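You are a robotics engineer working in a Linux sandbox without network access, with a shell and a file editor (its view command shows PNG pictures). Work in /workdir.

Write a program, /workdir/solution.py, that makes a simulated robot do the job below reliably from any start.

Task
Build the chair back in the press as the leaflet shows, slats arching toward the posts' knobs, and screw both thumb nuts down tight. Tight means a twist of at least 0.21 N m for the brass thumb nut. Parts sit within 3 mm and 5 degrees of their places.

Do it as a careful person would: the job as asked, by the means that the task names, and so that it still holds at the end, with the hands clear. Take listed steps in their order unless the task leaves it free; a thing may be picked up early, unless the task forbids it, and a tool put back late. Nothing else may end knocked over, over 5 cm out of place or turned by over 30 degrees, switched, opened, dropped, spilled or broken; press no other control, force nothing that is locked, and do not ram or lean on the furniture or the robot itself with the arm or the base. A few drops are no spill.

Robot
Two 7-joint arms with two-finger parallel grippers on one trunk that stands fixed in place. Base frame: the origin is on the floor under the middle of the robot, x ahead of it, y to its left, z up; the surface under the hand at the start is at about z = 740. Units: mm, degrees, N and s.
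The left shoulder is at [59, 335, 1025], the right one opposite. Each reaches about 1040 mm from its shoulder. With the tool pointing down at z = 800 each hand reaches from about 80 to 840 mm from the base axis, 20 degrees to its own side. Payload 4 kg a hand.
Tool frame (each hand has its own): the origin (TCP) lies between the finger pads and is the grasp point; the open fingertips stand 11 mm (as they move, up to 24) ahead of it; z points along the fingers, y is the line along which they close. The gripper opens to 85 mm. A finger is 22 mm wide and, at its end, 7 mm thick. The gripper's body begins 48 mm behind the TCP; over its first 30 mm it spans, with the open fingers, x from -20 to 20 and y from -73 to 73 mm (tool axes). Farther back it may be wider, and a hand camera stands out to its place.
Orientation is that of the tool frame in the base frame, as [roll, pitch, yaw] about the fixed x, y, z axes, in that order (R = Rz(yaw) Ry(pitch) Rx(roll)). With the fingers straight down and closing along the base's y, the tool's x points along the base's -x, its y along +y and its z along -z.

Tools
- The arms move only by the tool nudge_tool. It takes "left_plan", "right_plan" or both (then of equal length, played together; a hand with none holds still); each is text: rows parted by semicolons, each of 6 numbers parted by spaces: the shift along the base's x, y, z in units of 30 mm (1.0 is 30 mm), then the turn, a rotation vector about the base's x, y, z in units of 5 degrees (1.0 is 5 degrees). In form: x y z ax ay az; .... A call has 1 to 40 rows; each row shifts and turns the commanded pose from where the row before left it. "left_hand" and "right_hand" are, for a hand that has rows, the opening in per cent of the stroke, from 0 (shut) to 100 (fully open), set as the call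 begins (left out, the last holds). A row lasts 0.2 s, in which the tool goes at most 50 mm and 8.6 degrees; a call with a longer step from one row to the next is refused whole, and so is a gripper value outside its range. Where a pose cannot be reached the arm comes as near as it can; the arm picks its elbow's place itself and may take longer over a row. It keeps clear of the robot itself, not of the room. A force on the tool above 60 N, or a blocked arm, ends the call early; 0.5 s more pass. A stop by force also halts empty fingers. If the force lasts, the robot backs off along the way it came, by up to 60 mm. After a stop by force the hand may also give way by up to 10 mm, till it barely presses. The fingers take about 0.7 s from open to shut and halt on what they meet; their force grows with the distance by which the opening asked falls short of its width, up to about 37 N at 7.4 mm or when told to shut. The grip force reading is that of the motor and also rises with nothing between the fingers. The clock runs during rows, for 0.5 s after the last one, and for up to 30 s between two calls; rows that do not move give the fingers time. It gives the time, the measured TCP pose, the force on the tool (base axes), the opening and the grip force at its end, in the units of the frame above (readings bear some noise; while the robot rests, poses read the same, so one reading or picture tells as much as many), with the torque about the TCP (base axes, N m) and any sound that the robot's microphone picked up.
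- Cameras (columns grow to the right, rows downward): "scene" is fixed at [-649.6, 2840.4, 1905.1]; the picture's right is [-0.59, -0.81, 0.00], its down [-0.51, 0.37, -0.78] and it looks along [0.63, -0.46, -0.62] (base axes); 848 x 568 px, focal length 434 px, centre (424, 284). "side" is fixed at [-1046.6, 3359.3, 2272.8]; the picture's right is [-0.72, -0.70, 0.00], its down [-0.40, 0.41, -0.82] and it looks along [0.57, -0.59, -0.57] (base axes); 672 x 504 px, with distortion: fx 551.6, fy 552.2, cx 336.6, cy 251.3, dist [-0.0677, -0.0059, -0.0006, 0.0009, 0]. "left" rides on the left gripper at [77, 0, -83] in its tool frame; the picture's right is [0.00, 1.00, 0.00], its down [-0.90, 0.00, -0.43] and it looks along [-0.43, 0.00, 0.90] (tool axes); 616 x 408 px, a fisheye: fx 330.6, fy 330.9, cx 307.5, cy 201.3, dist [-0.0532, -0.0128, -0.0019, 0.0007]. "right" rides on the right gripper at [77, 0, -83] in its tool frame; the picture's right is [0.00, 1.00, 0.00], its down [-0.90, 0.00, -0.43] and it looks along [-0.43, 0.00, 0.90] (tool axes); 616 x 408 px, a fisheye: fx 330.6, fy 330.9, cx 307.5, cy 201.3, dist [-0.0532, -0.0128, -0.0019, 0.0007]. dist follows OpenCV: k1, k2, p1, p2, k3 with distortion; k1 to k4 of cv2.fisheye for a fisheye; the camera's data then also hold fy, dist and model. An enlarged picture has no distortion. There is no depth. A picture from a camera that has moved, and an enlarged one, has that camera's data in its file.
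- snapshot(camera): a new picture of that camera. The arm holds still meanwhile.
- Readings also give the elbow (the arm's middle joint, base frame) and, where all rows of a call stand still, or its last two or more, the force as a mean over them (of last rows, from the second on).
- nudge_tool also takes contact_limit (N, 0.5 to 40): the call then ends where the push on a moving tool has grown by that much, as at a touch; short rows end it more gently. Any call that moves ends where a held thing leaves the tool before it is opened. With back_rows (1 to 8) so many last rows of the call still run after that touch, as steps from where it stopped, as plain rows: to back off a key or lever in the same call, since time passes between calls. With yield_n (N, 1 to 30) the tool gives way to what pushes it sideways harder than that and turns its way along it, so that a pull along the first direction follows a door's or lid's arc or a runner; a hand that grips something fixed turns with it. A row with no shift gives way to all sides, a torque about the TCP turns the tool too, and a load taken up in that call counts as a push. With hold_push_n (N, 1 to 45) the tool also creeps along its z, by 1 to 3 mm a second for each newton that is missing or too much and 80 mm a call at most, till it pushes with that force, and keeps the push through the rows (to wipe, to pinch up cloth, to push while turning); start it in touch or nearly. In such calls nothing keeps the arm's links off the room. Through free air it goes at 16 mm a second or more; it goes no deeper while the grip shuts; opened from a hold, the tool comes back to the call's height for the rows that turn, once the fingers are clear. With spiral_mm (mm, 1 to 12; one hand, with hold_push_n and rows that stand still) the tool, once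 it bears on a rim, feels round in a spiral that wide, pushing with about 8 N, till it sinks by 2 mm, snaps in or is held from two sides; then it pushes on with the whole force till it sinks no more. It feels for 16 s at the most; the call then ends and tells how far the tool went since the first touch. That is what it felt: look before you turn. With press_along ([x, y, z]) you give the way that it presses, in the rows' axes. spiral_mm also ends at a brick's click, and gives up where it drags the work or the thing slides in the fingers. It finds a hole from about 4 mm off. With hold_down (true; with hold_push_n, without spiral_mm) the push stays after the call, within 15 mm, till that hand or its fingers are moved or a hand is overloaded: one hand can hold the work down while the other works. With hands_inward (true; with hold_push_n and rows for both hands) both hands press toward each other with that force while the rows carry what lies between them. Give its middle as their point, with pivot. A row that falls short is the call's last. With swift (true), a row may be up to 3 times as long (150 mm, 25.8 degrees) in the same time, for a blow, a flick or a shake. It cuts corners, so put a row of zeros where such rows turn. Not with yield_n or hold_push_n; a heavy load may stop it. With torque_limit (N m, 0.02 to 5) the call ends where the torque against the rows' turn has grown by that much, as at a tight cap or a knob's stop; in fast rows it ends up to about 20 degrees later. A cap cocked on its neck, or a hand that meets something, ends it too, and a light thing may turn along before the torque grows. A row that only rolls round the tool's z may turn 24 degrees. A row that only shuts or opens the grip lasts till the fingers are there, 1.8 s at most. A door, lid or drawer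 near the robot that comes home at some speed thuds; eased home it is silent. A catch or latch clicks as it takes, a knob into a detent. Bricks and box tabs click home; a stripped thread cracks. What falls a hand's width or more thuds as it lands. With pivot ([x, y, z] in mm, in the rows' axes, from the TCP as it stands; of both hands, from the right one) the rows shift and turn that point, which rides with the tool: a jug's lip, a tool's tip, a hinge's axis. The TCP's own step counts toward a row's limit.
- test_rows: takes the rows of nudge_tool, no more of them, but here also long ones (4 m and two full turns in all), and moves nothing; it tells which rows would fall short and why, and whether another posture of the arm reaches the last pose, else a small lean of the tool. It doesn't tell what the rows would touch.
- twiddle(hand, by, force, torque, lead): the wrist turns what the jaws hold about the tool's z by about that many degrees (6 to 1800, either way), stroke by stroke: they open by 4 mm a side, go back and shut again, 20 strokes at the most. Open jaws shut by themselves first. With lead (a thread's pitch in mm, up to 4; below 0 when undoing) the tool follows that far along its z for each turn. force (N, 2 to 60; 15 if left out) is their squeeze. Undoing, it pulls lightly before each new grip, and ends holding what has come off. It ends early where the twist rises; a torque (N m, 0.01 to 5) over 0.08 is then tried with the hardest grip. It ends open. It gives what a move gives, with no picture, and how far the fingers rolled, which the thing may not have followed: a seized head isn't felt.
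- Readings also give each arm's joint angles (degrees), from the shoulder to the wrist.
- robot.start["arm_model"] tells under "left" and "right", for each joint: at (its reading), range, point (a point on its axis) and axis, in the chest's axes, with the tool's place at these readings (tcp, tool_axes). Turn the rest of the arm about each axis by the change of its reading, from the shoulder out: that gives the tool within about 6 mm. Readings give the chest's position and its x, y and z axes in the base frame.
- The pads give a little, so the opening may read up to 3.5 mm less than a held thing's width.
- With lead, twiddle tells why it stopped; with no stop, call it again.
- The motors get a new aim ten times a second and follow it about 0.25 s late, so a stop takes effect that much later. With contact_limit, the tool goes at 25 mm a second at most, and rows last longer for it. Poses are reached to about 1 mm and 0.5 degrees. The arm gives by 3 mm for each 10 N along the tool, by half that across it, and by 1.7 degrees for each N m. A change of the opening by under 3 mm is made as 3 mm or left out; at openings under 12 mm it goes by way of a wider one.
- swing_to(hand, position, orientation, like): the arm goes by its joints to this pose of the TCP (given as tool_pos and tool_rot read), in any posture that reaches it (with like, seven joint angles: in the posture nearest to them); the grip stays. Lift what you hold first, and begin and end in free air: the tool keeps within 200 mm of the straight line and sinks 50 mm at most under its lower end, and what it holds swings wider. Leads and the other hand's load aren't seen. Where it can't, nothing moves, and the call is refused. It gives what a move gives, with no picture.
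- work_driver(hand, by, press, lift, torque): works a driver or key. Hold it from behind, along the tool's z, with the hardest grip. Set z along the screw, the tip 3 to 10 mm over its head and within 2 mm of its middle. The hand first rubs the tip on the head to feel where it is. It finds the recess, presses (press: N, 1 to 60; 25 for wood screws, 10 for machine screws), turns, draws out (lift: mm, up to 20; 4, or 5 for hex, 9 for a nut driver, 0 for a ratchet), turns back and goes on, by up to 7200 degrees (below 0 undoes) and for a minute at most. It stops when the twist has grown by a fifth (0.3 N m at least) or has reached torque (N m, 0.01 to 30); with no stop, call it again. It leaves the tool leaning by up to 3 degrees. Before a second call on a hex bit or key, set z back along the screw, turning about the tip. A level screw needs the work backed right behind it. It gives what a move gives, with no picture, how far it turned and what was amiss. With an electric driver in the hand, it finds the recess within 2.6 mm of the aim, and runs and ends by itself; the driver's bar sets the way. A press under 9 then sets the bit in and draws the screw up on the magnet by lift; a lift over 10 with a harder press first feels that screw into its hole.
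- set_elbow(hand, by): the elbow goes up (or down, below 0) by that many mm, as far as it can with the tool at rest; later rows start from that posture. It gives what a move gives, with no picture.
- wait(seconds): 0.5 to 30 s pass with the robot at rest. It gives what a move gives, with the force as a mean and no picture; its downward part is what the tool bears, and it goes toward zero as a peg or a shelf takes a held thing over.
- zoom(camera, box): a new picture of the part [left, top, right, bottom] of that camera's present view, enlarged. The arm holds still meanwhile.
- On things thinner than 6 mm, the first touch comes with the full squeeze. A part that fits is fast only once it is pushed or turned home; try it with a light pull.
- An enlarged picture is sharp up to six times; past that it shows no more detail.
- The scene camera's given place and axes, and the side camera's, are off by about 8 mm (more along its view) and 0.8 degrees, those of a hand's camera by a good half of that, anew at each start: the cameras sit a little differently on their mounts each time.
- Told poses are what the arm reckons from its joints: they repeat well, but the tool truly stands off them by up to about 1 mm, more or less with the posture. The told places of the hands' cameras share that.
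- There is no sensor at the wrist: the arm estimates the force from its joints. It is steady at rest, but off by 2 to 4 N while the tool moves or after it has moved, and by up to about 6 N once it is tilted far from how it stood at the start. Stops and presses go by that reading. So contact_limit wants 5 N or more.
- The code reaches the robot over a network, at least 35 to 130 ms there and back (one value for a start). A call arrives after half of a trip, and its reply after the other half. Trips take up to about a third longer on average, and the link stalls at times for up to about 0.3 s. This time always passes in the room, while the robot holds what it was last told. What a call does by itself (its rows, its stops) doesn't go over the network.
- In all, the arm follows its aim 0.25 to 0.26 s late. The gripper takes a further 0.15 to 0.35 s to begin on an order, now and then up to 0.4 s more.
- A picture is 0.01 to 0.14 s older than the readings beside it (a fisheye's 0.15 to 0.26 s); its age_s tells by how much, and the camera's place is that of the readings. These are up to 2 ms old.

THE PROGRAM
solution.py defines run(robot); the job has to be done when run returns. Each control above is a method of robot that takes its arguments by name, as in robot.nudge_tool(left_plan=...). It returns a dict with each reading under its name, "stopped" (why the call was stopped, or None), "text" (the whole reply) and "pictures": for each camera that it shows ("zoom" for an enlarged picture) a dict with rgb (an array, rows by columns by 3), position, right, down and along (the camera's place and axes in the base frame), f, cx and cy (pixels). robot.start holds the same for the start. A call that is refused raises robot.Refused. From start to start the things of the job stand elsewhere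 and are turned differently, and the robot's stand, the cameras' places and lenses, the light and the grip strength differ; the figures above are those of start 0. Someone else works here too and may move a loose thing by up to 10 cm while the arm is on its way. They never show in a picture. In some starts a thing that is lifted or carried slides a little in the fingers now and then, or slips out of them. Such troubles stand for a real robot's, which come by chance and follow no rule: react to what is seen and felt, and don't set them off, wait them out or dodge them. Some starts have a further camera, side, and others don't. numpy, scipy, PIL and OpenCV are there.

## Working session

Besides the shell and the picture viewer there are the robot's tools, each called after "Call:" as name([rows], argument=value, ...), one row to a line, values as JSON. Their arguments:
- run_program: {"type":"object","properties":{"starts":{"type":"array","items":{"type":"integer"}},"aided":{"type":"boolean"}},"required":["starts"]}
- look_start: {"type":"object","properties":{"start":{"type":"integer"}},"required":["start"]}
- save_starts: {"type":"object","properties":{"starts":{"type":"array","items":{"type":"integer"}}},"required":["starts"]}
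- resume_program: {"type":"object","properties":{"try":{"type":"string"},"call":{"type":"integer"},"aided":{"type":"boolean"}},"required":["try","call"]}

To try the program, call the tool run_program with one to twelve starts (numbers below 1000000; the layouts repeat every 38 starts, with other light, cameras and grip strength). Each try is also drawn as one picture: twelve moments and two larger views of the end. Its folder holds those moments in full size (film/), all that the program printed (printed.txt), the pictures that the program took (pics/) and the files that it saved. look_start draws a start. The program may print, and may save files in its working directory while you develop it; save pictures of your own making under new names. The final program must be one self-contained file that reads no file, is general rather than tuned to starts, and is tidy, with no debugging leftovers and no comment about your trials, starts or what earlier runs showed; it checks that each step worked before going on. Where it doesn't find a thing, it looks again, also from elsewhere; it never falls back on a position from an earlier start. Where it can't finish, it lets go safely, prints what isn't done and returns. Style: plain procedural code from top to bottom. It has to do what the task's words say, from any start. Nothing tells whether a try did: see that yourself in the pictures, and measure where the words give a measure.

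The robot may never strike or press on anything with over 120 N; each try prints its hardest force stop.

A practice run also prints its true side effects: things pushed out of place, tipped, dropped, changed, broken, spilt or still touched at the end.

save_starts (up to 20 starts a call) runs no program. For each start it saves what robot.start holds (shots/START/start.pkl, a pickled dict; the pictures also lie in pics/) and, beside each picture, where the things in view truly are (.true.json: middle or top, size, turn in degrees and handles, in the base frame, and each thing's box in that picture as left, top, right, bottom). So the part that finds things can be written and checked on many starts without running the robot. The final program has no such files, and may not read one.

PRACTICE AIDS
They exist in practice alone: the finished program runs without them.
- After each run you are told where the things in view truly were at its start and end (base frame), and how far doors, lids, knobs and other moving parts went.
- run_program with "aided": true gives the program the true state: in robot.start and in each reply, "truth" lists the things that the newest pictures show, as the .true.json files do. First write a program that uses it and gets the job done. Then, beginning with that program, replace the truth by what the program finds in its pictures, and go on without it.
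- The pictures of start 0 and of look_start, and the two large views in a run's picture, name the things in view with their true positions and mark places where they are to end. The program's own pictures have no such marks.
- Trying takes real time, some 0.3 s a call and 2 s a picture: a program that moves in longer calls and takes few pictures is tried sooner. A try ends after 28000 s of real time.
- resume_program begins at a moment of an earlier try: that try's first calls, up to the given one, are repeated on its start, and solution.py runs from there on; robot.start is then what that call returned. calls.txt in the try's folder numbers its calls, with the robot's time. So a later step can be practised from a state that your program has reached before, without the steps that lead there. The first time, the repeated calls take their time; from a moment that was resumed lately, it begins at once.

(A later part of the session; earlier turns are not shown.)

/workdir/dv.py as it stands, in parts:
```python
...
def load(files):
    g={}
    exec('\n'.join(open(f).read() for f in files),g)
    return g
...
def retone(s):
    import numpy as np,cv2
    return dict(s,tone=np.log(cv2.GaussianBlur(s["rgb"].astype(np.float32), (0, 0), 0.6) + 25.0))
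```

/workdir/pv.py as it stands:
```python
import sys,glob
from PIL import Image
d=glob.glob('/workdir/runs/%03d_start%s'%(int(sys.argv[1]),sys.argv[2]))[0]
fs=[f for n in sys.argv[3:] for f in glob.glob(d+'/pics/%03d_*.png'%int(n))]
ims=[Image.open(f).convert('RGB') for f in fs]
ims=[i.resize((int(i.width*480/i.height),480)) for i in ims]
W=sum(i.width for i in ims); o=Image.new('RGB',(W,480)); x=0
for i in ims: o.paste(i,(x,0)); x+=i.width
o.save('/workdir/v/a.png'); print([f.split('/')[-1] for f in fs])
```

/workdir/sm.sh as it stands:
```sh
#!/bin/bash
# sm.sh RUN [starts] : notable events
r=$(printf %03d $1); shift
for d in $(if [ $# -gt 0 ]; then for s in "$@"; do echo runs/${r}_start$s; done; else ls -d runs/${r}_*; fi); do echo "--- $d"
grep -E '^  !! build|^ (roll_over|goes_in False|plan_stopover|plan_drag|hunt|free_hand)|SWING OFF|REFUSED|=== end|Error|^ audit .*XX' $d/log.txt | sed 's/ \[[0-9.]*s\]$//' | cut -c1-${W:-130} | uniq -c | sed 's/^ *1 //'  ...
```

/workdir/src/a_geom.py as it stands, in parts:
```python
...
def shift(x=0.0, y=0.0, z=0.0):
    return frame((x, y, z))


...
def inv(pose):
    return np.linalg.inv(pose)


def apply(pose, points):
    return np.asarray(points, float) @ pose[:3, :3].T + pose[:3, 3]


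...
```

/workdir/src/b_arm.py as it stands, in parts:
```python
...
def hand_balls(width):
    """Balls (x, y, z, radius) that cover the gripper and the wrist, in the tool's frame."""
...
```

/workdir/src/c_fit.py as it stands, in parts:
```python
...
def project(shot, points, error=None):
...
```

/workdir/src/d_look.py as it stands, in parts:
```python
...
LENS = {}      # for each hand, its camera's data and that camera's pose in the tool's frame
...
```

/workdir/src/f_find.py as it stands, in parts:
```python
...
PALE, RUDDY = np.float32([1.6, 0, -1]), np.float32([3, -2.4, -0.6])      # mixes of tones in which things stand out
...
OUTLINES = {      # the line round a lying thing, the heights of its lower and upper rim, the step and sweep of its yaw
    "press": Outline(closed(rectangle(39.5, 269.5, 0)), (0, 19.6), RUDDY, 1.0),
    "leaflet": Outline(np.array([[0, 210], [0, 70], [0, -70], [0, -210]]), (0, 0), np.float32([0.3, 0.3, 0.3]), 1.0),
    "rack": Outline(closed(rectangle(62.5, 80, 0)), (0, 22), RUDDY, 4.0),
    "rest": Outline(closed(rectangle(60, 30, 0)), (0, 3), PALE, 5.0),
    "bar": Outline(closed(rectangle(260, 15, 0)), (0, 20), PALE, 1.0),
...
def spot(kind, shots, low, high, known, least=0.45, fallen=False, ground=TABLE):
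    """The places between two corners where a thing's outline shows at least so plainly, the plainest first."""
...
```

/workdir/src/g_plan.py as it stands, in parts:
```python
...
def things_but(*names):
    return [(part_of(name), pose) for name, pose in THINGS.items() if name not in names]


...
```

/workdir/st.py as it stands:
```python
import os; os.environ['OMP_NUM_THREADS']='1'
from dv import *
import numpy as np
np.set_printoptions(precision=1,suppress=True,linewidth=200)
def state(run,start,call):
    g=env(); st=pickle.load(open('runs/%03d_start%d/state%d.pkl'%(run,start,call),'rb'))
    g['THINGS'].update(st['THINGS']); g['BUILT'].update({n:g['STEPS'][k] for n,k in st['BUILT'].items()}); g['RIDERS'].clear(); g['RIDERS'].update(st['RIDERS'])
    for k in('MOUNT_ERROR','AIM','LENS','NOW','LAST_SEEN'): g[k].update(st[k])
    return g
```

Call:
run_program(starts=[92,93,94,95,96,97,98,99,100,101,102,103], aided=true)

```text
start 92: the program ran to its end; ended at 1314 s after 770 calls; force stops 0; side effects: none; picture: runs/046_start92/film.png
truly, at the start (base frame, mm): ash chair post middle [344.0, -65.0, 754.0], turned -95.0 degrees; ash chair post middle [422.0, -13.0, 754.0], turned -91.0 degrees; short oak rung middle [465.0, 371.0, 818.0], turned -99.0 degrees; short oak rung middle [519.0, 363.0, 818.0], turned -99.0 degrees; short oak rung middle [573.0, 354.0, 818.0], turned -99.0 degrees; arched cherry slat middle [453.0, 300.0, 818.0], turned -99.0 degrees; arched cherry slat middle [508.0, 291.0, 818.0], turned -99.0 degrees; arched cherry slat middle [562.0, 283.0, 818.0], turned -99.0 degrees; walnut saddle block middle [447.0, -367.0, 752.0], turned 13.0 degrees; walnut saddle block middle [515.0, -376.0, 752.0], turned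 116.0 degrees; press bar middle [485.0, -20.0, 750.0], turned -89.0 degrees; steel washer middle [629.0, -370.0, 756.0], turned -113.0 degrees; steel washer middle [602.0, -434.0, 756.0], turned -113.0 degrees; brass thumb nut middle [317.0, -358.0, 747.0], turned 31.0 degrees; brass thumb nut middle [380.0, -419.0, 747.0], turned 141.0 degrees; parts block middle [514.0, 330.0, 751.0], turned -99.0 degrees
truly, at the end (base frame, mm): ash chair post middle [603.0, -47.0, 782.0], turned -90.0 degrees; ash chair post middle [604.0, -47.0, 920.0], turned -90.0 degrees; short oak rung middle [603.0, 120.0, 851.0], turned -150.0 degrees; short oak rung middle [603.0, 60.0, 851.0], turned -150.0 degrees; short oak rung middle [603.0, 0.0, 851.0], turned -135.0 degrees; arched cherry slat middle [603.0, -71.0, 851.0], turned -90.0 degrees; arched cherry slat middle [604.0, -131.0, 850.0], turned -90.0 degrees; arched cherry slat middle [604.0, -191.0, 850.0], turned -90.0 degrees; walnut saddle block middle [604.0, -155.0, 933.0], turned 90.0 degrees; walnut saddle block middle [603.0, 90.0, 934.0], turned -90.0 degrees; press bar middle [604.0, -40.0, 955.0], turned -90.0 degrees; steel washer middle [603.0, -281.0, 966.0], turned -111.0 degrees; steel washer middle [604.0, 199.0, 967.0], turned -22.0 degrees; brass thumb nut middle [603.0, -280.0, 975.0], turned -64.0 degrees; brass thumb nut middle [603.0, 200.0, 976.0], turned 66.0 degrees
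The chair back is in the press and both thumb nuts are tight.

start 93: the program ran to its end; ended at 928 s after 707 calls; force stops 0; side effects: none; picture: runs/046_start93/film.png
truly, at the start (base frame, mm): ash chair post middle [354.0, -54.0, 754.0], turned -83.0 degrees; ash chair post middle [429.0, -67.0, 754.0], turned -91.0 degrees; short oak rung middle [357.0, 374.0, 818.0], turned -82.0 degrees; short oak rung middle [411.0, 381.0, 818.0], turned -82.0 degrees; short oak rung middle [466.0, 388.0, 818.0], turned -82.0 degrees; arched cherry slat middle [366.0, 302.0, 818.0], turned -82.0 degrees; arched cherry slat middle [421.0, 310.0, 818.0], turned -82.0 degrees; arched cherry slat middle [475.0, 317.0, 818.0], turned -82.0 degrees; walnut saddle block middle [545.0, -116.0, 752.0], turned -8.0 degrees; walnut saddle block middle [425.0, -416.0, 752.0], turned 22.0 degrees; press bar middle [489.0, -70.0, 750.0], turned -89.0 degrees; steel washer middle [558.0, -375.0, 756.0], turned -90.0 degrees; steel washer middle [558.0, -445.0, 756.0], turned -90.0 degrees; brass thumb nut middle [493.0, -462.0, 747.0], turned 160.0 degrees; brass thumb nut middle [633.0, -328.0, 747.0], turned -134.0 degrees
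truly, at the end (base frame, mm): ash chair post middle [603.0, -47.0, 782.0], turned -90.0 degrees; ash chair post middle [603.0, -47.0, 920.0], turned -90.0 degrees; short oak rung middle [603.0, 120.0, 851.0], turned -180.0 degrees; short oak rung middle [603.0, 0.0, 851.0], turned -74.0 degrees; short oak rung middle [603.0, 60.0, 851.0], turned -150.0 degrees; arched cherry slat middle [603.0, -71.0, 851.0], turned -90.0 degrees; arched cherry slat middle [603.0, -131.0, 851.0], turned -90.0 degrees; arched cherry slat middle [603.0, -191.0, 851.0], turned -90.0 degrees; walnut saddle block middle [603.0, -155.0, 934.0], turned -90.0 degrees; walnut saddle block middle [603.0, 91.0, 934.0], turned -90.0 degrees; press bar middle [603.0, -39.0, 956.0], turned -90.0 degrees; steel washer middle [603.0, 199.0, 967.0], turned -24.0 degrees; brass thumb nut middle [493.0, -462.0, 747.0], turned 160.0 degrees; brass thumb nut middle [633.0, -328.0, 747.0], turned -134.0 degrees
Not done: the washers, the thumb nuts, tightening the nuts (found no way to take a washer).

start 94: the program ran to its end; ended at 1407 s after 867 calls; force stops 0; side effects: none; picture: runs/046_start94/film.png
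truly, at the start (base frame, mm): ash chair post middle [503.0, -14.0, 754.0], turned -88.0 degrees; ash chair post middle [565.0, -34.0, 754.0], turned -93.0 degrees; short oak rung middle [577.0, 299.0, 818.0], turned -95.0 degrees; short oak rung middle [632.0, 294.0, 818.0], turned -95.0 degrees; short oak rung middle [687.0, 289.0, 818.0], turned -95.0 degrees; arched cherry slat middle [571.0, 227.0, 818.0], turned -95.0 degrees; arched cherry slat middle [626.0, 222.0, 818.0], turned -95.0 degrees; arched cherry slat middle [681.0, 218.0, 818.0], turned -95.0 degrees; walnut saddle block middle [525.0, -363.0, 752.0], turned -89.0 degrees; walnut saddle block middle [573.0, -504.0, 752.0], turned -79.0 degrees; press bar middle [657.0, -117.0, 750.0], turned -97.0 degrees; steel washer middle [708.0, -440.0, 756.0], turned -92.0 degrees; steel washer middle [706.0, -510.0, 756.0], turned -92.0 degrees; brass thumb nut middle [625.0, -425.0, 747.0], turned -151.0 degrees; brass thumb nut middle [637.0, -494.0, 747.0], turned -90.0 degrees; parts block middle [629.0, 261.0, 751.0], turned -95.0 degrees
truly, at the end (base frame, mm): ash chair post middle [753.0, -97.0, 782.0], turned -90.0 degrees; ash chair post middle [753.0, -97.0, 920.0], turned -90.0 degrees; short oak rung middle [753.0, 70.0, 851.0], turned -75.0 degrees; short oak rung middle [753.0, 10.0, 851.0], turned -104.0 degrees; short oak rung middle [753.0, -50.0, 851.0], turned -105.0 degrees; arched cherry slat middle [754.0, -241.0, 850.0], turned -90.0 degrees; arched cherry slat middle [753.0, -181.0, 850.0], turned -90.0 degrees; arched cherry slat middle [753.0, -121.0, 851.0], turned -90.0 degrees; walnut saddle block middle [753.0, 40.0, 934.0], turned 90.0 degrees; walnut saddle block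 middle [754.0, -204.0, 933.0], turned 90.0 degrees; press bar middle [754.0, -91.0, 955.0], turned -90.0 degrees; steel washer middle [754.0, -330.0, 966.0], turned -73.0 degrees; steel washer middle [753.0, 151.0, 967.0], turned -24.0 degrees; brass thumb nut middle [753.0, -330.0, 975.0], turned 45.0 degrees; brass thumb nut middle [753.0, 150.0, 976.0], turned 57.0 degrees
The chair back is in the press and both thumb nuts are tight.

start 95: the program ran to its end; ended at 1264 s after 762 calls; force stops 0; side effects: none; picture: runs/046_start95/film.png
truly, at the start (base frame, mm): ash chair post middle [342.0, 73.0, 754.0], turned -85.0 degrees; ash chair post middle [428.0, 3.0, 754.0], turned -90.0 degrees; short oak rung middle [506.0, 456.0, 818.0], turned -124.0 degrees; short oak rung middle [551.0, 425.0, 818.0], turned -124.0 degrees; short oak rung middle [597.0, 394.0, 818.0], turned -124.0 degrees; arched cherry slat middle [465.0, 397.0, 818.0], turned -124.0 degrees; arched cherry slat middle [511.0, 366.0, 818.0], turned -124.0 degrees; arched cherry slat middle [556.0, 335.0, 818.0], turned -124.0 degrees; walnut saddle block middle [352.0, -220.0, 752.0], turned 97.0 degrees; walnut saddle block middle [468.0, -416.0, 752.0], turned -101.0 degrees; press bar middle [481.0, -60.0, 750.0], turned -90.0 degrees; steel washer middle [602.0, -332.0, 756.0], turned -72.0 degrees; steel washer middle [623.0, -398.0, 756.0], turned -72.0 degrees; brass thumb nut middle [454.0, -360.0, 747.0], turned 87.0 degrees; brass thumb nut middle [402.0, -375.0, 747.0], turned -168.0 degrees
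truly, at the end (base frame, mm): ash chair post middle [603.0, 3.0, 782.0], turned -90.0 degrees; ash chair post middle [603.0, 3.0, 919.0], turned -90.0 degrees; short oak rung middle [603.0, 169.0, 851.0], turned 180.0 degrees; short oak rung middle [603.0, 109.0, 851.0], turned -180.0 degrees; short oak rung middle [603.0, 50.0, 851.0], turned -165.0 degrees; arched cherry slat middle [603.0, -21.0, 851.0], turned -90.0 degrees; arched cherry slat middle [603.0, -141.0, 850.0], turned -90.0 degrees; arched cherry slat middle [603.0, -81.0, 850.0], turned -90.0 degrees; walnut saddle block middle [603.0, 140.0, 934.0], turned 91.0 degrees; walnut saddle block middle [603.0, -106.0, 933.0], turned 90.0 degrees; press bar middle [604.0, 10.0, 955.0], turned -90.0 degrees; steel washer middle [604.0, 249.0, 967.0], turned -158.0 degrees; steel washer middle [604.0, -230.0, 966.0], turned -62.0 degrees; brass thumb nut middle [603.0, 250.0, 976.0], turned 90.0 degrees; brass thumb nut middle [603.0, -230.0, 975.0], turned -3.0 degrees
The chair back is in the press and both thumb nuts are tight.

start 96: the program ran to its end; ended at 1378 s after 842 calls; force stops 0; side effects: none; picture: runs/046_start96/film.png
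truly, at the start (base frame, mm): ash chair post middle [493.0, 83.0, 754.0], turned -89.0 degrees; ash chair post middle [575.0, 72.0, 754.0], turned -94.0 degrees; short oak rung middle [585.0, 433.0, 818.0], turned -108.0 degrees; short oak rung middle [638.0, 416.0, 818.0], turned -108.0 degrees; short oak rung middle [690.0, 400.0, 818.0], turned -108.0 degrees; arched cherry slat middle [563.0, 365.0, 818.0], turned -108.0 degrees; arched cherry slat middle [616.0, 348.0, 818.0], turned -108.0 degrees; arched cherry slat middle [668.0, 331.0, 818.0], turned -108.0 degrees; walnut saddle block middle [784.0, -387.0, 752.0], turned 15.0 degrees; walnut saddle block middle [624.0, -379.0, 752.0], turned -66.0 degrees; press bar middle [643.0, -32.0, 750.0], turned -89.0 degrees; steel washer middle [710.0, -313.0, 756.0], turned -86.0 degrees; steel washer middle [715.0, -382.0, 756.0], turned -86.0 degrees; brass thumb nut middle [538.0, -282.0, 747.0], turned 70.0 degrees; brass thumb nut middle [554.0, -367.0, 747.0], turned -17.0 degrees; walnut hand knob middle [508.0, 580.0, 748.0], turned -90.0 degrees
truly, at the end (base frame, mm): ash chair post middle [753.0, 2.0, 782.0], turned -90.0 degrees; ash chair post middle [753.0, 2.0, 920.0], turned -90.0 degrees; short oak rung middle [753.0, 169.0, 851.0], turned -165.0 degrees; short oak rung middle [753.0, 109.0, 851.0], turned -135.0 degrees; short oak rung middle [753.0, 49.0, 851.0], turned -150.0 degrees; arched cherry slat middle [753.0, -22.0, 851.0], turned -90.0 degrees; arched cherry slat middle [753.0, -82.0, 850.0], turned -90.0 degrees; arched cherry slat middle [753.0, -142.0, 850.0], turned -90.0 degrees; walnut saddle block middle [752.0, -106.0, 933.0], turned 90.0 degrees; walnut saddle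 block middle [753.0, 138.0, 934.0], turned 90.0 degrees; press bar middle [754.0, 10.0, 955.0], turned -90.0 degrees; steel washer middle [753.0, 250.0, 967.0], turned -98.0 degrees; brass thumb nut middle [753.0, 250.0, 976.0], turned -157.0 degrees; brass thumb nut middle [753.0, -230.0, 975.0], turned 173.0 degrees
The chair back is in the press and both thumb nuts are tight.

start 97: the program ran to its end; ended at 1292 s after 808 calls; force stops 0; side effects: none; picture: runs/046_start97/film.png
truly, at the start (base frame, mm): ash chair post middle [449.0, 257.0, 754.0], turned 83.0 degrees; ash chair post middle [530.0, -8.0, 754.0], turned -89.0 degrees; short oak rung middle [654.0, 440.0, 818.0], turned -122.0 degrees; short oak rung middle [701.0, 411.0, 818.0], turned -122.0 degrees; short oak rung middle [747.0, 382.0, 818.0], turned -122.0 degrees; arched cherry slat middle [616.0, 379.0, 818.0], turned -122.0 degrees; arched cherry slat middle [663.0, 350.0, 818.0], turned -122.0 degrees; arched cherry slat middle [709.0, 321.0, 818.0], turned -122.0 degrees; walnut saddle block middle [776.0, -261.0, 752.0], turned 29.0 degrees; walnut saddle block middle [514.0, -389.0, 752.0], turned 1.0 degrees; press bar middle [605.0, -23.0, 750.0], turned -96.0 degrees; steel washer middle [658.0, -325.0, 756.0], turned -90.0 degrees; steel washer middle [658.0, -395.0, 756.0], turned -90.0 degrees; brass thumb nut middle [588.0, -396.0, 747.0], turned -1.0 degrees; brass thumb nut middle [503.0, -314.0, 747.0], turned 58.0 degrees
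truly, at the end (base frame, mm): ash chair post middle [703.0, 3.0, 782.0], turned -90.0 degrees; ash chair post middle [703.0, 3.0, 920.0], turned -90.0 degrees; short oak rung middle [703.0, 170.0, 851.0], turned -165.0 degrees; short oak rung middle [703.0, 110.0, 851.0], turned -150.0 degrees; short oak rung middle [703.0, 50.0, 851.0], turned -150.0 degrees; arched cherry slat middle [703.0, -21.0, 851.0], turned -90.0 degrees; arched cherry slat middle [703.0, -81.0, 850.0], turned -90.0 degrees; arched cherry slat middle [703.0, -141.0, 850.0], turned -90.0 degrees; walnut saddle block middle [703.0, -105.0, 933.0], turned 90.0 degrees; walnut saddle block middle [703.0, 140.0, 934.0], turned 91.0 degrees; press bar middle [704.0, 10.0, 956.0], turned -90.0 degrees; steel washer middle [703.0, 249.0, 968.0], turned -112.0 degrees; steel washer middle [704.0, -230.0, 966.0], turned -52.0 degrees; brass thumb nut middle [703.0, -230.0, 975.0], turned 108.0 degrees; brass thumb nut middle [703.0, 250.0, 977.0], turned 47.0 degrees
The chair back is in the press and both thumb nuts are tight.

start 98: the program ran to its end; ended at 1173 s after 713 calls; force stops 0; side effects: none; picture: runs/046_start98/film.png
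truly, at the start (base frame, mm): ash chair post middle [370.0, 18.0, 754.0], turned -89.0 degrees; ash chair post middle [420.0, -26.0, 754.0], turned -90.0 degrees; short oak rung middle [375.0, 400.0, 818.0], turned -80.0 degrees; short oak rung middle [429.0, 409.0, 818.0], turned -80.0 degrees; short oak rung middle [484.0, 418.0, 818.0], turned -80.0 degrees; arched cherry slat middle [387.0, 329.0, 818.0], turned -80.0 degrees; arched cherry slat middle [441.0, 338.0, 818.0], turned -80.0 degrees; arched cherry slat middle [496.0, 347.0, 818.0], turned -80.0 degrees; walnut saddle block middle [355.0, -247.0, 752.0], turned -10.0 degrees; walnut saddle block middle [343.0, -372.0, 752.0], turned 124.0 degrees; press bar middle [527.0, 20.0, 750.0], turned -92.0 degrees; steel washer middle [531.0, -287.0, 756.0], turned -94.0 degrees; steel washer middle [526.0, -357.0, 756.0], turned -94.0 degrees; brass thumb nut middle [436.0, -288.0, 747.0], turned -97.0 degrees; brass thumb nut middle [409.0, -350.0, 747.0], turned -112.0 degrees; parts block middle [435.0, 377.0, 751.0], turned -80.0 degrees
truly, at the end (base frame, mm): ash chair post middle [603.0, 3.0, 782.0], turned -90.0 degrees; ash chair post middle [603.0, 3.0, 920.0], turned -90.0 degrees; short oak rung middle [603.0, 170.0, 851.0], turned -120.0 degrees; short oak rung middle [603.0, 110.0, 851.0], turned -120.0 degrees; short oak rung middle [603.0, 50.0, 851.0], turned -105.0 degrees; arched cherry slat middle [603.0, -21.0, 851.0], turned -90.0 degrees; arched cherry slat middle [603.0, -81.0, 850.0], turned -90.0 degrees; arched cherry slat middle [603.0, -141.0, 850.0], turned -90.0 degrees; walnut saddle block middle [604.0, 138.0, 934.0], turned 90.0 degrees; walnut saddle block middle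 [603.0, -106.0, 933.0], turned -90.0 degrees; press bar middle [604.0, 10.0, 955.0], turned -90.0 degrees; steel washer middle [604.0, 249.0, 967.0], turned -95.0 degrees; steel washer middle [604.0, -231.0, 966.0], turned -55.0 degrees; brass thumb nut middle [603.0, 250.0, 976.0], turned 31.0 degrees; brass thumb nut middle [603.0, -230.0, 975.0], turned 11.0 degrees
The chair back is in the press and both thumb nuts are tight.

start 99: the program ran to its end; ended at 1415 s after 884 calls; force stops 0; side effects: none; picture: runs/046_start99/film.png
truly, at the start (base frame, mm): ash chair post middle [497.0, -13.0, 754.0], turned -89.0 degrees; ash chair post middle [581.0, -29.0, 754.0], turned -98.0 degrees; short oak rung middle [590.0, 340.0, 818.0], turned -112.0 degrees; short oak rung middle [641.0, 319.0, 818.0], turned -112.0 degrees; short oak rung middle [692.0, 298.0, 818.0], turned -112.0 degrees; arched cherry slat middle [563.0, 273.0, 818.0], turned -112.0 degrees; arched cherry slat middle [614.0, 252.0, 818.0], turned -112.0 degrees; arched cherry slat middle [665.0, 231.0, 818.0], turned -112.0 degrees; walnut saddle block middle [619.0, -515.0, 752.0], turned -15.0 degrees; walnut saddle block middle [526.0, -442.0, 752.0], turned -112.0 degrees; press bar middle [669.0, -117.0, 750.0], turned -92.0 degrees; steel washer middle [773.0, -432.0, 756.0], turned -114.0 degrees; steel washer middle [744.0, -496.0, 756.0], turned -114.0 degrees; brass thumb nut middle [562.0, -503.0, 747.0], turned 115.0 degrees; brass thumb nut middle [578.0, -367.0, 747.0], turned 17.0 degrees
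truly, at the end (base frame, mm): ash chair post middle [753.0, -98.0, 782.0], turned -90.0 degrees; ash chair post middle [753.0, -98.0, 920.0], turned -90.0 degrees; short oak rung middle [753.0, 69.0, 851.0], turned -105.0 degrees; short oak rung middle [753.0, 9.0, 851.0], turned -120.0 degrees; short oak rung middle [753.0, -51.0, 851.0], turned -120.0 degrees; arched cherry slat middle [753.0, -122.0, 851.0], turned -90.0 degrees; arched cherry slat middle [753.0, -182.0, 850.0], turned -90.0 degrees; arched cherry slat middle [753.0, -242.0, 850.0], turned -90.0 degrees; walnut saddle block middle [753.0, 39.0, 934.0], turned 91.0 degrees; walnut saddle block middle [753.0, -206.0, 933.0], turned -90.0 degrees; press bar middle [754.0, -90.0, 955.0], turned -90.0 degrees; steel washer middle [754.0, -331.0, 966.0], turned -76.0 degrees; steel washer middle [754.0, 150.0, 967.0], turned -19.0 degrees; brass thumb nut middle [753.0, 150.0, 976.0], turned -62.0 degrees; brass thumb nut middle [753.0, -330.0, 975.0], turned -175.0 degrees
The chair back is in the press and both thumb nuts are tight.

start 100: the program ran to its end; ended at 432 s after 322 calls; force stops 0; side effects: none; picture: runs/046_start100/film.png
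truly, at the start (base frame, mm): ash chair post middle [353.0, -105.0, 754.0], turned -87.0 degrees; ash chair post middle [463.0, 51.0, 754.0], turned -90.0 degrees; short oak rung middle [519.0, 421.0, 818.0], turned -106.0 degrees; short oak rung middle [572.0, 406.0, 818.0], turned -106.0 degrees; short oak rung middle [625.0, 391.0, 818.0], turned -106.0 degrees; arched cherry slat middle [500.0, 351.0, 818.0], turned -106.0 degrees; arched cherry slat middle [553.0, 336.0, 818.0], turned -106.0 degrees; arched cherry slat middle [606.0, 321.0, 818.0], turned -106.0 degrees; walnut saddle block middle [340.0, -387.0, 752.0], turned 97.0 degrees; walnut saddle block middle [482.0, -318.0, 752.0], turned 154.0 degrees; press bar middle [522.0, -10.0, 750.0], turned -93.0 degrees; steel washer middle [609.0, -343.0, 756.0], turned -92.0 degrees; steel washer middle [606.0, -412.0, 756.0], turned -92.0 degrees; brass thumb nut middle [402.0, -376.0, 747.0], turned 111.0 degrees; brass thumb nut middle [426.0, -208.0, 747.0], turned -99.0 degrees
truly, at the end (base frame, mm): ash chair post middle [353.0, -105.0, 754.0], turned -87.0 degrees; ash chair post middle [463.0, 51.0, 754.0], turned -90.0 degrees; short oak rung middle [519.0, 421.0, 818.0], turned -106.0 degrees; short oak rung middle [572.0, 406.0, 818.0], turned -106.0 degrees; short oak rung middle [625.0, 391.0, 818.0], turned -106.0 degrees; arched cherry slat middle [500.0, 351.0, 818.0], turned -106.0 degrees; arched cherry slat middle [553.0, 336.0, 818.0], turned -106.0 degrees; arched cherry slat middle [606.0, 321.0, 818.0], turned -106.0 degrees; walnut saddle block middle [340.0, -387.0, 752.0], turned 97.0 degrees; walnut saddle block middle [482.0, -318.0, 752.0], turned 154.0 degrees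; press bar middle [522.0, -10.0, 750.0], turned -93.0 degrees; steel washer middle [609.0, -343.0, 756.0], turned -92.0 degrees; steel washer middle [606.0, -412.0, 756.0], turned -92.0 degrees; brass thumb nut middle [402.0, -376.0, 747.0], turned 111.0 degrees; brass thumb nut middle [426.0, -208.0, 747.0], turned -99.0 degrees
Not done: the lower post, the rungs, the slats, the upper post, the saddles, the bar, the washers, the thumb nuts, tightening the nuts (did not find the rest that holds small parts).

start 101: the program ran to its end; ended at 1346 s after 807 calls; force stops 0; side effects: none; picture: runs/046_start101/film.png
truly, at the start (base frame, mm): ash chair post middle [466.0, 49.0, 754.0], turned -91.0 degrees; ash chair post middle [551.0, -101.0, 754.0], turned -79.0 degrees; short oak rung middle [456.0, 398.0, 818.0], turned -63.0 degrees; short oak rung middle [506.0, 423.0, 818.0], turned -63.0 degrees; short oak rung middle [555.0, 447.0, 818.0], turned -63.0 degrees; arched cherry slat middle [489.0, 334.0, 818.0], turned -63.0 degrees; arched cherry slat middle [538.0, 358.0, 818.0], turned -63.0 degrees; arched cherry slat middle [587.0, 383.0, 818.0], turned -63.0 degrees; walnut saddle block middle [759.0, -279.0, 752.0], turned -20.0 degrees; walnut saddle block middle [415.0, -45.0, 752.0], turned -7.0 degrees; press bar middle [643.0, -24.0, 750.0], turned -91.0 degrees; steel washer middle [658.0, -325.0, 756.0], turned -90.0 degrees; steel washer middle [658.0, -395.0, 756.0], turned -90.0 degrees; brass thumb nut middle [485.0, -411.0, 747.0], turned 121.0 degrees; brass thumb nut middle [427.0, -298.0, 747.0], turned -52.0 degrees
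truly, at the end (base frame, mm): ash chair post middle [703.0, 3.0, 782.0], turned -90.0 degrees; ash chair post middle [703.0, 3.0, 920.0], turned -90.0 degrees; short oak rung middle [703.0, 170.0, 851.0], turned -105.0 degrees; short oak rung middle [703.0, 110.0, 851.0], turned -120.0 degrees; short oak rung middle [703.0, 50.0, 851.0], turned -120.0 degrees; arched cherry slat middle [703.0, -141.0, 850.0], turned -90.0 degrees; arched cherry slat middle [703.0, -21.0, 851.0], turned -90.0 degrees; arched cherry slat middle [703.0, -81.0, 850.0], turned -90.0 degrees; walnut saddle block middle [704.0, -106.0, 933.0], turned -90.0 degrees; walnut saddle block middle [703.0, 140.0, 934.0], turned 90.0 degrees; press bar middle [704.0, 10.0, 955.0], turned -90.0 degrees; steel washer middle [703.0, 250.0, 967.0], turned -115.0 degrees; steel washer middle [703.0, -230.0, 966.0], turned -53.0 degrees; brass thumb nut middle [703.0, -230.0, 975.0], turned -24.0 degrees; brass thumb nut middle [703.0, 250.0, 976.0], turned 138.0 degrees
The chair back is in the press and both thumb nuts are tight.

start 102: the program ran to its end; ended at 1410 s after 821 calls; force stops 0; side effects: none; picture: runs/046_start102/film.png
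truly, at the start (base frame, mm): ash chair post middle [478.0, 70.0, 754.0], turned -88.0 degrees; ash chair post middle [565.0, -39.0, 754.0], turned -90.0 degrees; short oak rung middle [458.0, 399.0, 818.0], turned -78.0 degrees; short oak rung middle [511.0, 411.0, 818.0], turned -78.0 degrees; short oak rung middle [565.0, 423.0, 818.0], turned -78.0 degrees; arched cherry slat middle [473.0, 329.0, 818.0], turned -78.0 degrees; arched cherry slat middle [527.0, 340.0, 818.0], turned -78.0 degrees; arched cherry slat middle [580.0, 352.0, 818.0], turned -78.0 degrees; walnut saddle block middle [509.0, -259.0, 752.0], turned 171.0 degrees; walnut saddle block middle [460.0, -345.0, 752.0], turned -21.0 degrees; press bar middle [638.0, -14.0, 750.0], turned -91.0 degrees; steel washer middle [629.0, -334.0, 756.0], turned -96.0 degrees; steel washer middle [621.0, -403.0, 756.0], turned -96.0 degrees; brass thumb nut middle [457.0, -191.0, 747.0], turned 111.0 degrees; brass thumb nut middle [505.0, -412.0, 747.0], turned 2.0 degrees
truly, at the end (base frame, mm): ash chair post middle [703.0, 2.0, 782.0], turned -90.0 degrees; ash chair post middle [703.0, 2.0, 920.0], turned -90.0 degrees; short oak rung middle [703.0, 169.0, 851.0], turned -120.0 degrees; short oak rung middle [703.0, 109.0, 851.0], turned -120.0 degrees; short oak rung middle [703.0, 49.0, 851.0], turned -105.0 degrees; arched cherry slat middle [703.0, -22.0, 851.0], turned -90.0 degrees; arched cherry slat middle [703.0, -82.0, 850.0], turned -90.0 degrees; arched cherry slat middle [703.0, -142.0, 850.0], turned -90.0 degrees; walnut saddle block middle [703.0, 139.0, 934.0], turned -90.0 degrees; walnut saddle block middle [704.0, -105.0, 933.0], turned 90.0 degrees; press bar middle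 [704.0, 10.0, 955.0], turned -90.0 degrees; steel washer middle [703.0, 250.0, 967.0], turned -111.0 degrees; steel washer middle [704.0, -230.0, 966.0], turned -53.0 degrees; brass thumb nut middle [703.0, 250.0, 976.0], turned -125.0 degrees; brass thumb nut middle [703.0, -230.0, 975.0], turned -138.0 degrees
The chair back is in the press and both thumb nuts are tight.

start 103: the program ran to its end; ended at 1342 s after 894 calls; force stops 0; side effects: none; picture: runs/046_start103/film.png
truly, at the start (base frame, mm): ash chair post middle [455.0, 35.0, 754.0], turned -98.0 degrees; ash chair post middle [552.0, -75.0, 754.0], turned -92.0 degrees; short oak rung middle [550.0, 364.0, 818.0], turned -66.0 degrees; short oak rung middle [600.0, 387.0, 818.0], turned -66.0 degrees; short oak rung middle [650.0, 409.0, 818.0], turned -66.0 degrees; arched cherry slat middle [579.0, 298.0, 818.0], turned -66.0 degrees; arched cherry slat middle [629.0, 321.0, 818.0], turned -66.0 degrees; arched cherry slat middle [680.0, 343.0, 818.0], turned -66.0 degrees; walnut saddle block middle [489.0, -269.0, 752.0], turned 6.0 degrees; walnut saddle block middle [576.0, -326.0, 752.0], turned -127.0 degrees; press bar middle [611.0, -24.0, 750.0], turned -91.0 degrees; steel washer middle [740.0, -360.0, 756.0], turned -81.0 degrees; steel washer middle [751.0, -429.0, 756.0], turned -81.0 degrees; brass thumb nut middle [589.0, -416.0, 747.0], turned 161.0 degrees; brass thumb nut middle [524.0, -399.0, 747.0], turned -178.0 degrees
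truly, at the end (base frame, mm): ash chair post middle [703.0, -47.0, 782.0], turned -90.0 degrees; ash chair post middle [703.0, -47.0, 920.0], turned -90.0 degrees; short oak rung middle [703.0, 120.0, 851.0], turned -120.0 degrees; short oak rung middle [703.0, 60.0, 851.0], turned -105.0 degrees; short oak rung middle [703.0, 0.0, 851.0], turned -90.0 degrees; arched cherry slat middle [703.0, -191.0, 850.0], turned -90.0 degrees; arched cherry slat middle [703.0, -71.0, 851.0], turned -90.0 degrees; arched cherry slat middle [703.0, -131.0, 850.0], turned -90.0 degrees; walnut saddle block middle [703.0, 89.0, 934.0], turned 90.0 degrees; walnut saddle block middle [703.0, -155.0, 933.0], turned -90.0 degrees; press bar middle [704.0, -40.0, 955.0], turned -90.0 degrees; steel washer middle [704.0, 199.0, 967.0], turned -23.0 degrees; brass thumb nut middle [703.0, 200.0, 976.0], turned -27.0 degrees; brass thumb nut middle [703.0, -280.0, 975.0], turned 8.0 degrees
The chair back is in the press and both thumb nuts are tight.
```

```bash
cd /workdir; N=14 ./sm.sh 46; grep -E "recognise rest" runs/046_start100/log.txt | cut -c1-170 | head -20; ls runs/046_start93/state* runs/046_start100/state*
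```

```text
--- runs/046_start100
      4   !! build raised Trouble('did not find the rest that holds small parts')
=== end clock 432 real 723
--- runs/046_start101
 plan_stopover none
 plan_drag right (640.8 -27.0 794.0 y60.0 t150.0) [-24.25  14.     0.  ]
=== end clock 1346 real 2321
--- runs/046_start102
 plan_stopover none
 plan_drag right (635.4 -17.2 794.0 y45.0 t150.0) [-27.05   7.25   0.  ]
=== end clock 1410 real 2330
--- runs/046_start103
  !! build raised Trouble('could not get hold of the saddle')
  !! build raised Trouble('the bar slipped out of the fingers')
 free_hand 
 hunt (609.2 -25.1 749.4 y89.4 t0.1)
=== end clock 1342 real 2330
--- runs/046_start92
  !! build raised Trouble('the slat slipped out of the fingers')
 free_hand 
 hunt (392.6 250.2 755.3 y-47.1 t100.1)
 goes_in False
=== end clock 1314 real 2340
--- runs/046_start93
 goes_in False
  !! build raised Trouble('stopped (right hand): the held thing left the tool; the commanded pose is now the measured one')
 free_hand 
 hunt (499.9 481.5 756.8 y-89.5 t7.0)
  !! build raised Trouble('could not get hold of the washer')
 hunt (362.1 612.4 741.5 y-90.6 t0.0)
 plan_stopover none
  !! build raised Trouble('found no way to take a washer')
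 plan_stopover none
  !! build raised Trouble('found no way to take a washer')
 plan_stopover none
  !! build raised Trouble('found no way to take a washer')
 plan_stopover none
  !! build raised Trouble('found no way to take a washer')
--- runs/046_start94
 goes_in False
  !! build raised Trouble('the saddle is not where it was')
=== end clock 1406 real 2456
--- runs/046_start95
  !! build raised Trouble('could not get hold of the saddle')
=== end clock 1264 real 2260
--- runs/046_start96
   REFUSED swing_to it found no way there; nothing moved {'position': [555.0, -30.0, 1380.0], 'like': [-6.0, -0.0, -42.0, 95.0, 24
=== end clock 1378 real 2344
--- runs/046_start97
 goes_in False
=== end clock 1292 real 2382
--- runs/046_start98
=== end clock 1173 real 2047
--- runs/046_start99
=== end clock 1415 real 2388
  fit34 recognise rest l sure 0.08 ev -87 moved [ 2.9 -2.3  0.   0.   0.   0. ] -> (268.3 194.8 740.0 y-90.0 t0.0)  [0.1s]
  fit35 recognise rest l sure 0.20 ev -64 moved [-1.7 -2.6  0.   0.   0.  -0.2] -> (573.8 596.9 740.0 y-0.2 t0.0)  [0.2s]
  fit36 recognise rest l sure 0.21 ev -53 moved [-2.6 -0.2  0.   0.   0.  -1.6] -> (572.8 599.2 740.0 y3.4 t0.0)  [0.1s]
  fit37 recognise rest l sure 0.20 ev -49 moved [-2.8 -2.8  0.   0.   0.  -3.5] -> (572.8 596.7 740.0 y1.5 t0.0)  [0.1s]
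  fit38 recognise rest l sure 0.17 ev -59 moved [-2.1 -2.4  0.   0.   0.  -4.9] -> (573.5 597.1 740.0 y0.1 t0.0)  [0.1s]
  fit39 recognise rest l sure 0.16 ev -73 moved [-1.3 -1.6  0.   0.   0.  -5.3] -> (574.2 597.9 740.0 y-0.3 t0.0)  [0.1s]
runs/046_start100/state108.pkl
runs/046_start100/state179.pkl
runs/046_start100/state22.pkl
runs/046_start100/state248.pkl
runs/046_start93/state100.pkl
runs/046_start93/state131.pkl
runs/046_start93/state157.pkl
runs/046_start93/state184.pkl
runs/046_start93/state21.pkl
runs/046_start93/state212.pkl
runs/046_start93/state238.pkl
runs/046_start93/state266.pkl
runs/046_start93/state314.pkl
runs/046_start93/state341.pkl
runs/046_start93/state370.pkl
runs/046_start93/state421.pkl
runs/046_start93/state438.pkl
runs/046_start93/state649.pkl
runs/046_start93/state702.pkl
```

```bash
cd /workdir && ls runs/046_start100/pics | grep -v json | grep -v zoom | head -40 | tr '\n' ' '; grep -E "^  fit.*recognise" runs/046_start100/log.txt | cut -c1-150 | head -40; grep -A14 "plan_stopover\|choose_grasp washer" runs/046_start93/log.txt | grep -B12 -A2 "left the tool" | cut -c1-200 | tail -16
```

```text
000_left.png 000_right.png 000_scene.png 000_side.png 009_right.png 013_right.png 019_left.png 023_left.png 028_left.png 034_right.png 046_right.png 049_right.png 053_left.png 056_left.png 060_left.png 067_right.png 073_right.png 079_right.png 085_left.png 093_left.png 099_left.png 105_right.png 111_right.png 117_right.png 123_left.png 127_left.png 131_left.png 135_right.png 138_right.png 142_right.png 145_left.png 149_left.png 152_left.png 158_right.png 163_right.png 169_right.png 175_left.png 178_left.png 182_left.png 188_right.png   fit15 recognise rack l sure 0.21 ev -117 moved [-2.7  2.5  0.   0.   0.   0.1] -> (560.5 374.5 740.0 y74.1 t0.0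)  [0.2s]
  fit16 recognise rack l sure 0.67 ev 444 moved [0.3 1.7 0.  0.  0.  0.2] -> (563.5 373.8 740.0 y-105.8 t0.0)  [0.2s]
  fit17 recognise post 0 l sure 0.08 ev -75 moved [ 1.3 30.4  0.   0.   0.   0.2] -> (538.1 319.4 754.0 y86.5 t0.0)  [0.3s]
  fit18 recognise post 0 l sure 0.12 ev -39 moved [ 2.1 36.4  0.   0.   0.   0.1] -> (538.8 325.4 754.0 y86.3 t180.0)  [0.1s]
  fit19 recognise post 0 l sure 0.10 ev -78 moved [ 1.8 25.1  0.   0.   0.   0.1] -> (536.3 280.2 754.0 y-93.7 t0.0)  [0.2s]
  fit20 recognise post 0 l sure 0.13 ev -35 moved [ -2.5 -20.9   0.    0.   -0.    0.8] -> (532.0 234.2 754.0 y-92.9 t180.0)  [0.1s]
  fit21 recognise bar rr sure 0.57 ev 74 moved [-1.2  0.6  0.   0.   0.   0.2] -> (521.6 -9.8 750.0 y87.2 t0.0) true bar d[-0.4  0.2  0. ] y-93.0 t0 [
  fit22 recognise post 0 r sure 0.32 ev 49 moved [-0.3  1.6  0.   0.   0.  -0.5] -> (462.5 49.2 754.0 y-90.5 t0.0) true post d[-0.5 -1.8  0. ] y-90.0 
  fit23 recognise post 0 r sure 0.57 ev 110 moved [-0.3  1.6  0.   0.  -0.  -0.5] -> (462.5 49.2 754.0 y-90.5 t180.0) true post d[-0.5 -1.8  0. ] y-90
  fit24 recognise post 0 r sure 0.08 ev -4 moved [ -0.3 -27.1   0.    0.    0.   -0.5] -> (462.6 54.5 754.0 y89.5 t0.0) true post d[-0.4  3.5  0. ] y-
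  fit25 recognise post 0 r sure 0.47 ev 82 moved [-0.   1.8  0.  -0.   0.  -0.5] -> (462.8 83.4 754.0 y89.5 t180.0) true post d[-0.2 32.4  0. ] y-90.0
  fit26 recognise post 1 r sure 0.44 ev 104 moved [ 1.  -1.6  0.   0.   0.  -0.3] -> (352.4 -106.5 754.0 y-86.6 t0.0) true post d[-0.6 -1.5  0. ] y-87
  fit27 recognise post 1 r sure 0.61 ev 119 moved [ 1.  -1.8  0.   0.  -0.  -0.3] -> (352.5 -106.7 754.0 y-86.6 t180.0) true post d[-0.5 -1.7  0. ] y-
  fit28 recognise post 1 r sure 0.24 ev 52 moved [ 1.2 -1.5  0.   0.   0.  -0.3] -> (350.4 -72.5 754.0 y93.4 t0.0) true post d[-2.6 32.5  0. ] y-87.0 
  fit29 recognise post 1 r sure 0.42 ev 89 moved [ 1.2 -1.6  0.  -0.   0.  -0.3] -> (350.4 -72.5 754.0 y93.4 t180.0) true post d[-2.6 32.5  0. ] y-87.
  fit30 recognise saddle 0 r sure 0.70 ev 59 moved [-1.3  1.2  0.   0.   0.   4.3] -> (481.5 -319.2 752.0 y-25.7 t0.0) true saddle d[-0.5 -1.2  0. ] y
  fit31 recognise saddle 1 r sure 0.53 ev 28 moved [-0.9 -0.   0.   0.   0.  -2. ] -> (339.4 -387.9 752.0 y-82.0 t0.0) true saddle d[-0.6 -0.9  0. ] y
  fit32 recognise nut 0 r sure 0.81 ev 70 moved [ 0.7  1.5  0.   0.   0.  -7.7] -> (426.1 -208.9 747.5 y-97.7 t0.0) true nut d[ 0.1 -0.9  0.5] y-99.0 
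  fit33 recognise nut 1 r sure 0.71 ev 59 moved [ 1.3  1.   0.   0.   0.  -6.5] -> (401.7 -376.9 747.5 y-96.5 t0.0) true nut d[-0.3 -0.9  0.5] y111.0 
  fit34 recognise rest l sure 0.08 ev -87 moved [ 2.9 -2.3  0.   0.   0.   0. ] -> (268.3 194.8 740.0 y-90.0 t0.0)  [0.1s]
  fit35 recognise rest l sure 0.20 ev -64 moved [-1.7 -2.6  0.   0.   0.  -0.2] -> (573.8 596.9 740.0 y-0.2 t0.0)  [0.2s]
  fit36 recognise rest l sure 0.21 ev -53 moved [-2.6 -0.2  0.   0.   0.  -1.6] -> (572.8 599.2 740.0 y3.4 t0.0)  [0.1s]
  fit37 recognise rest l sure 0.20 ev -49 moved [-2.8 -2.8  0.   0.   0.  -3.5] -> (572.8 596.7 740.0 y1.5 t0.0)  [0.1s]
  fit38 recognise rest l sure 0.17 ev -59 moved [-2.1 -2.4  0.   0.   0.  -4.9] -> (573.5 597.1 740.0 y0.1 t0.0)  [0.1s]
  fit39 recognise rest l sure 0.16 ev -73 moved [-1.3 -1.6  0.   0.   0.  -5.3] -> (574.2 597.9 740.0 y-0.3 t0.0)  [0.1s]
```

```bash
cd /workdir && python3 pv.py 46 100 46 49 67
```

```text
['046_right.png', '049_right.png', '067_right.png']
```

View /workdir/v/a.png

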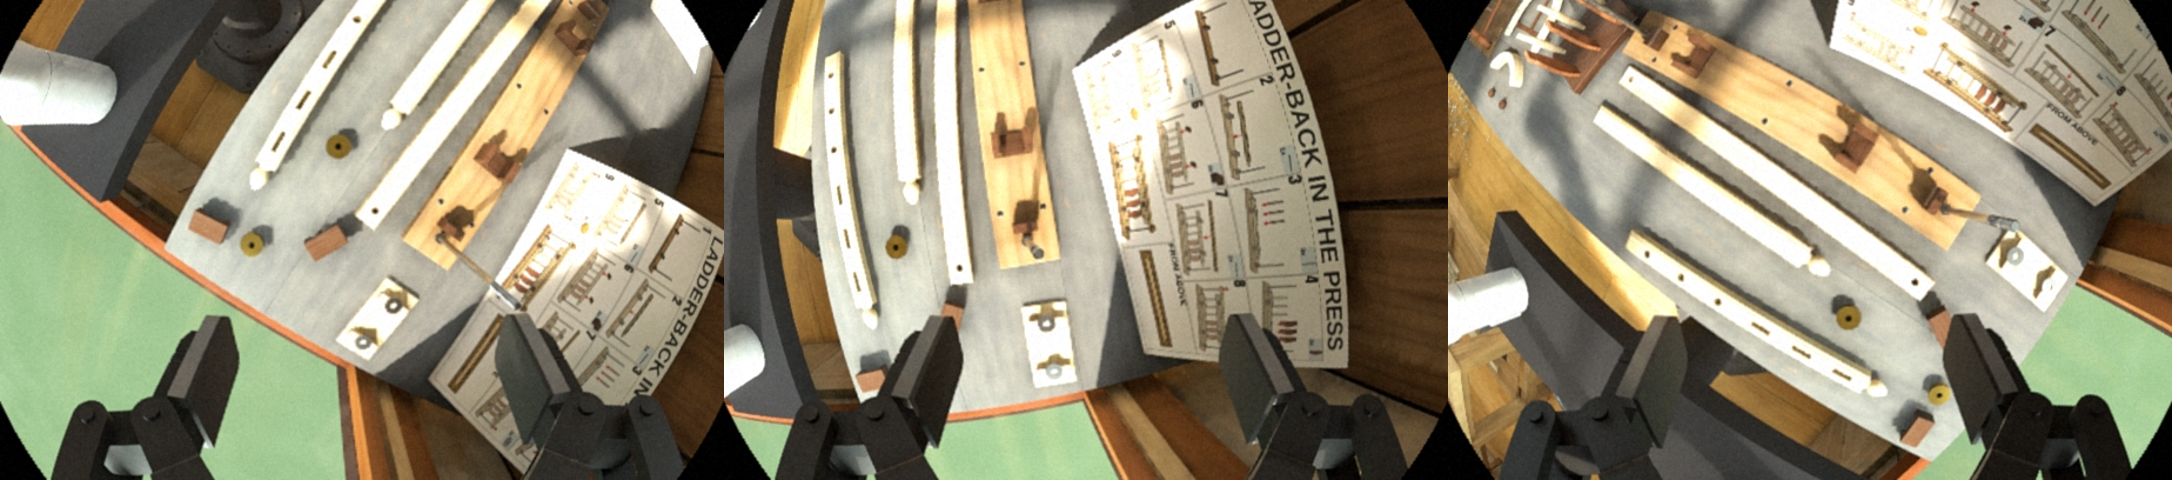

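```bash
cd /workdir && cat > t100.py <<'E'
from st import *
import json,cv2
g=state(46,100,108); globals().update(g)
def pic(run,start,n):
    f=glob.glob('runs/%03d_start%d/pics/%03d_*.json'%(run,start,n))[0]; d=json.load(open(f)); hand=f.split('_')[-1][:-5]
    rgb=cv2.imread(f[:-4]+'png')[...,::-1].copy(); told=shift(*d['position']); told[:3,:3]=Rotation.from_matrix(np.c_[d['right'],d['down'],d['along']]).as_matrix()
    T=told@inv(LENS[hand]['mount']); b=hand_balls(85); b=b[(b[:,2]>-95)&(b[:,0]<50)]
    return retone(dict(LENS[hand],rgb=rgb,told=told,tool=T,arms=np.c_[apply(T,b[:,:3]),b[:,3]]))
if __name__=='__main__':
  S=[pic(46,100,n) for n in (34,46,49)]
  for mix in (PALE,np.float32([.6,.6,0]),np.float32([1,0,0]),np.float32([1.6,0,-.4])):
    g['OUTLINES']['rest']=OUTLINES['rest']._replace(mix=mix)
    for least in (0.45,0.4,0.35,0.3,0.25,0.2):
        r=list(itertools.islice(spot('rest',S,np.array([300,-600]),np.array([900,0]),things_but(),least),3))
        if r: print(mix,least,[p[:2,3].round() for p in r]); break
  s=S[2]
  for p in ((607,-378,743),(607+22,-378,743),(607-22,-378,743),(607+40,-378,740),(607-40,-378,740),(607,-378+70,740),(607,-378-70,740)):
    u=project(s,np.array([p],float))[0].round().astype(int); print(p,s['rgb'][u[1],u[0]])
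E
python3 t100.py
```

```text
[ 1.6  0.  -1. ] 0.45 [array([ 590., -205.]), array([ 618., -205.]), array([ 590., -150.])]
[0.6 0.6 0. ] 0.45 [array([ 608., -380.]), array([ 605., -405.]), array([ 762., -365.])]
[1. 0. 0.] 0.45 [array([ 608., -380.]), array([ 605., -405.]), array([ 762., -365.])]
[ 1.6  0.  -0.4] 0.45 [array([ 608., -380.]), array([ 605., -405.]), array([ 762., -365.])]
(607, -378, 743) [254 254 254]
(629, -378, 743) [255 255 255]
(585, -378, 743) [253 254 255]
(647, -378, 740) [199 193 175]
(567, -378, 740) [213 209 191]
(607, -308, 740) [188 180 164]
(607, -448, 740) [222 217 196]
```

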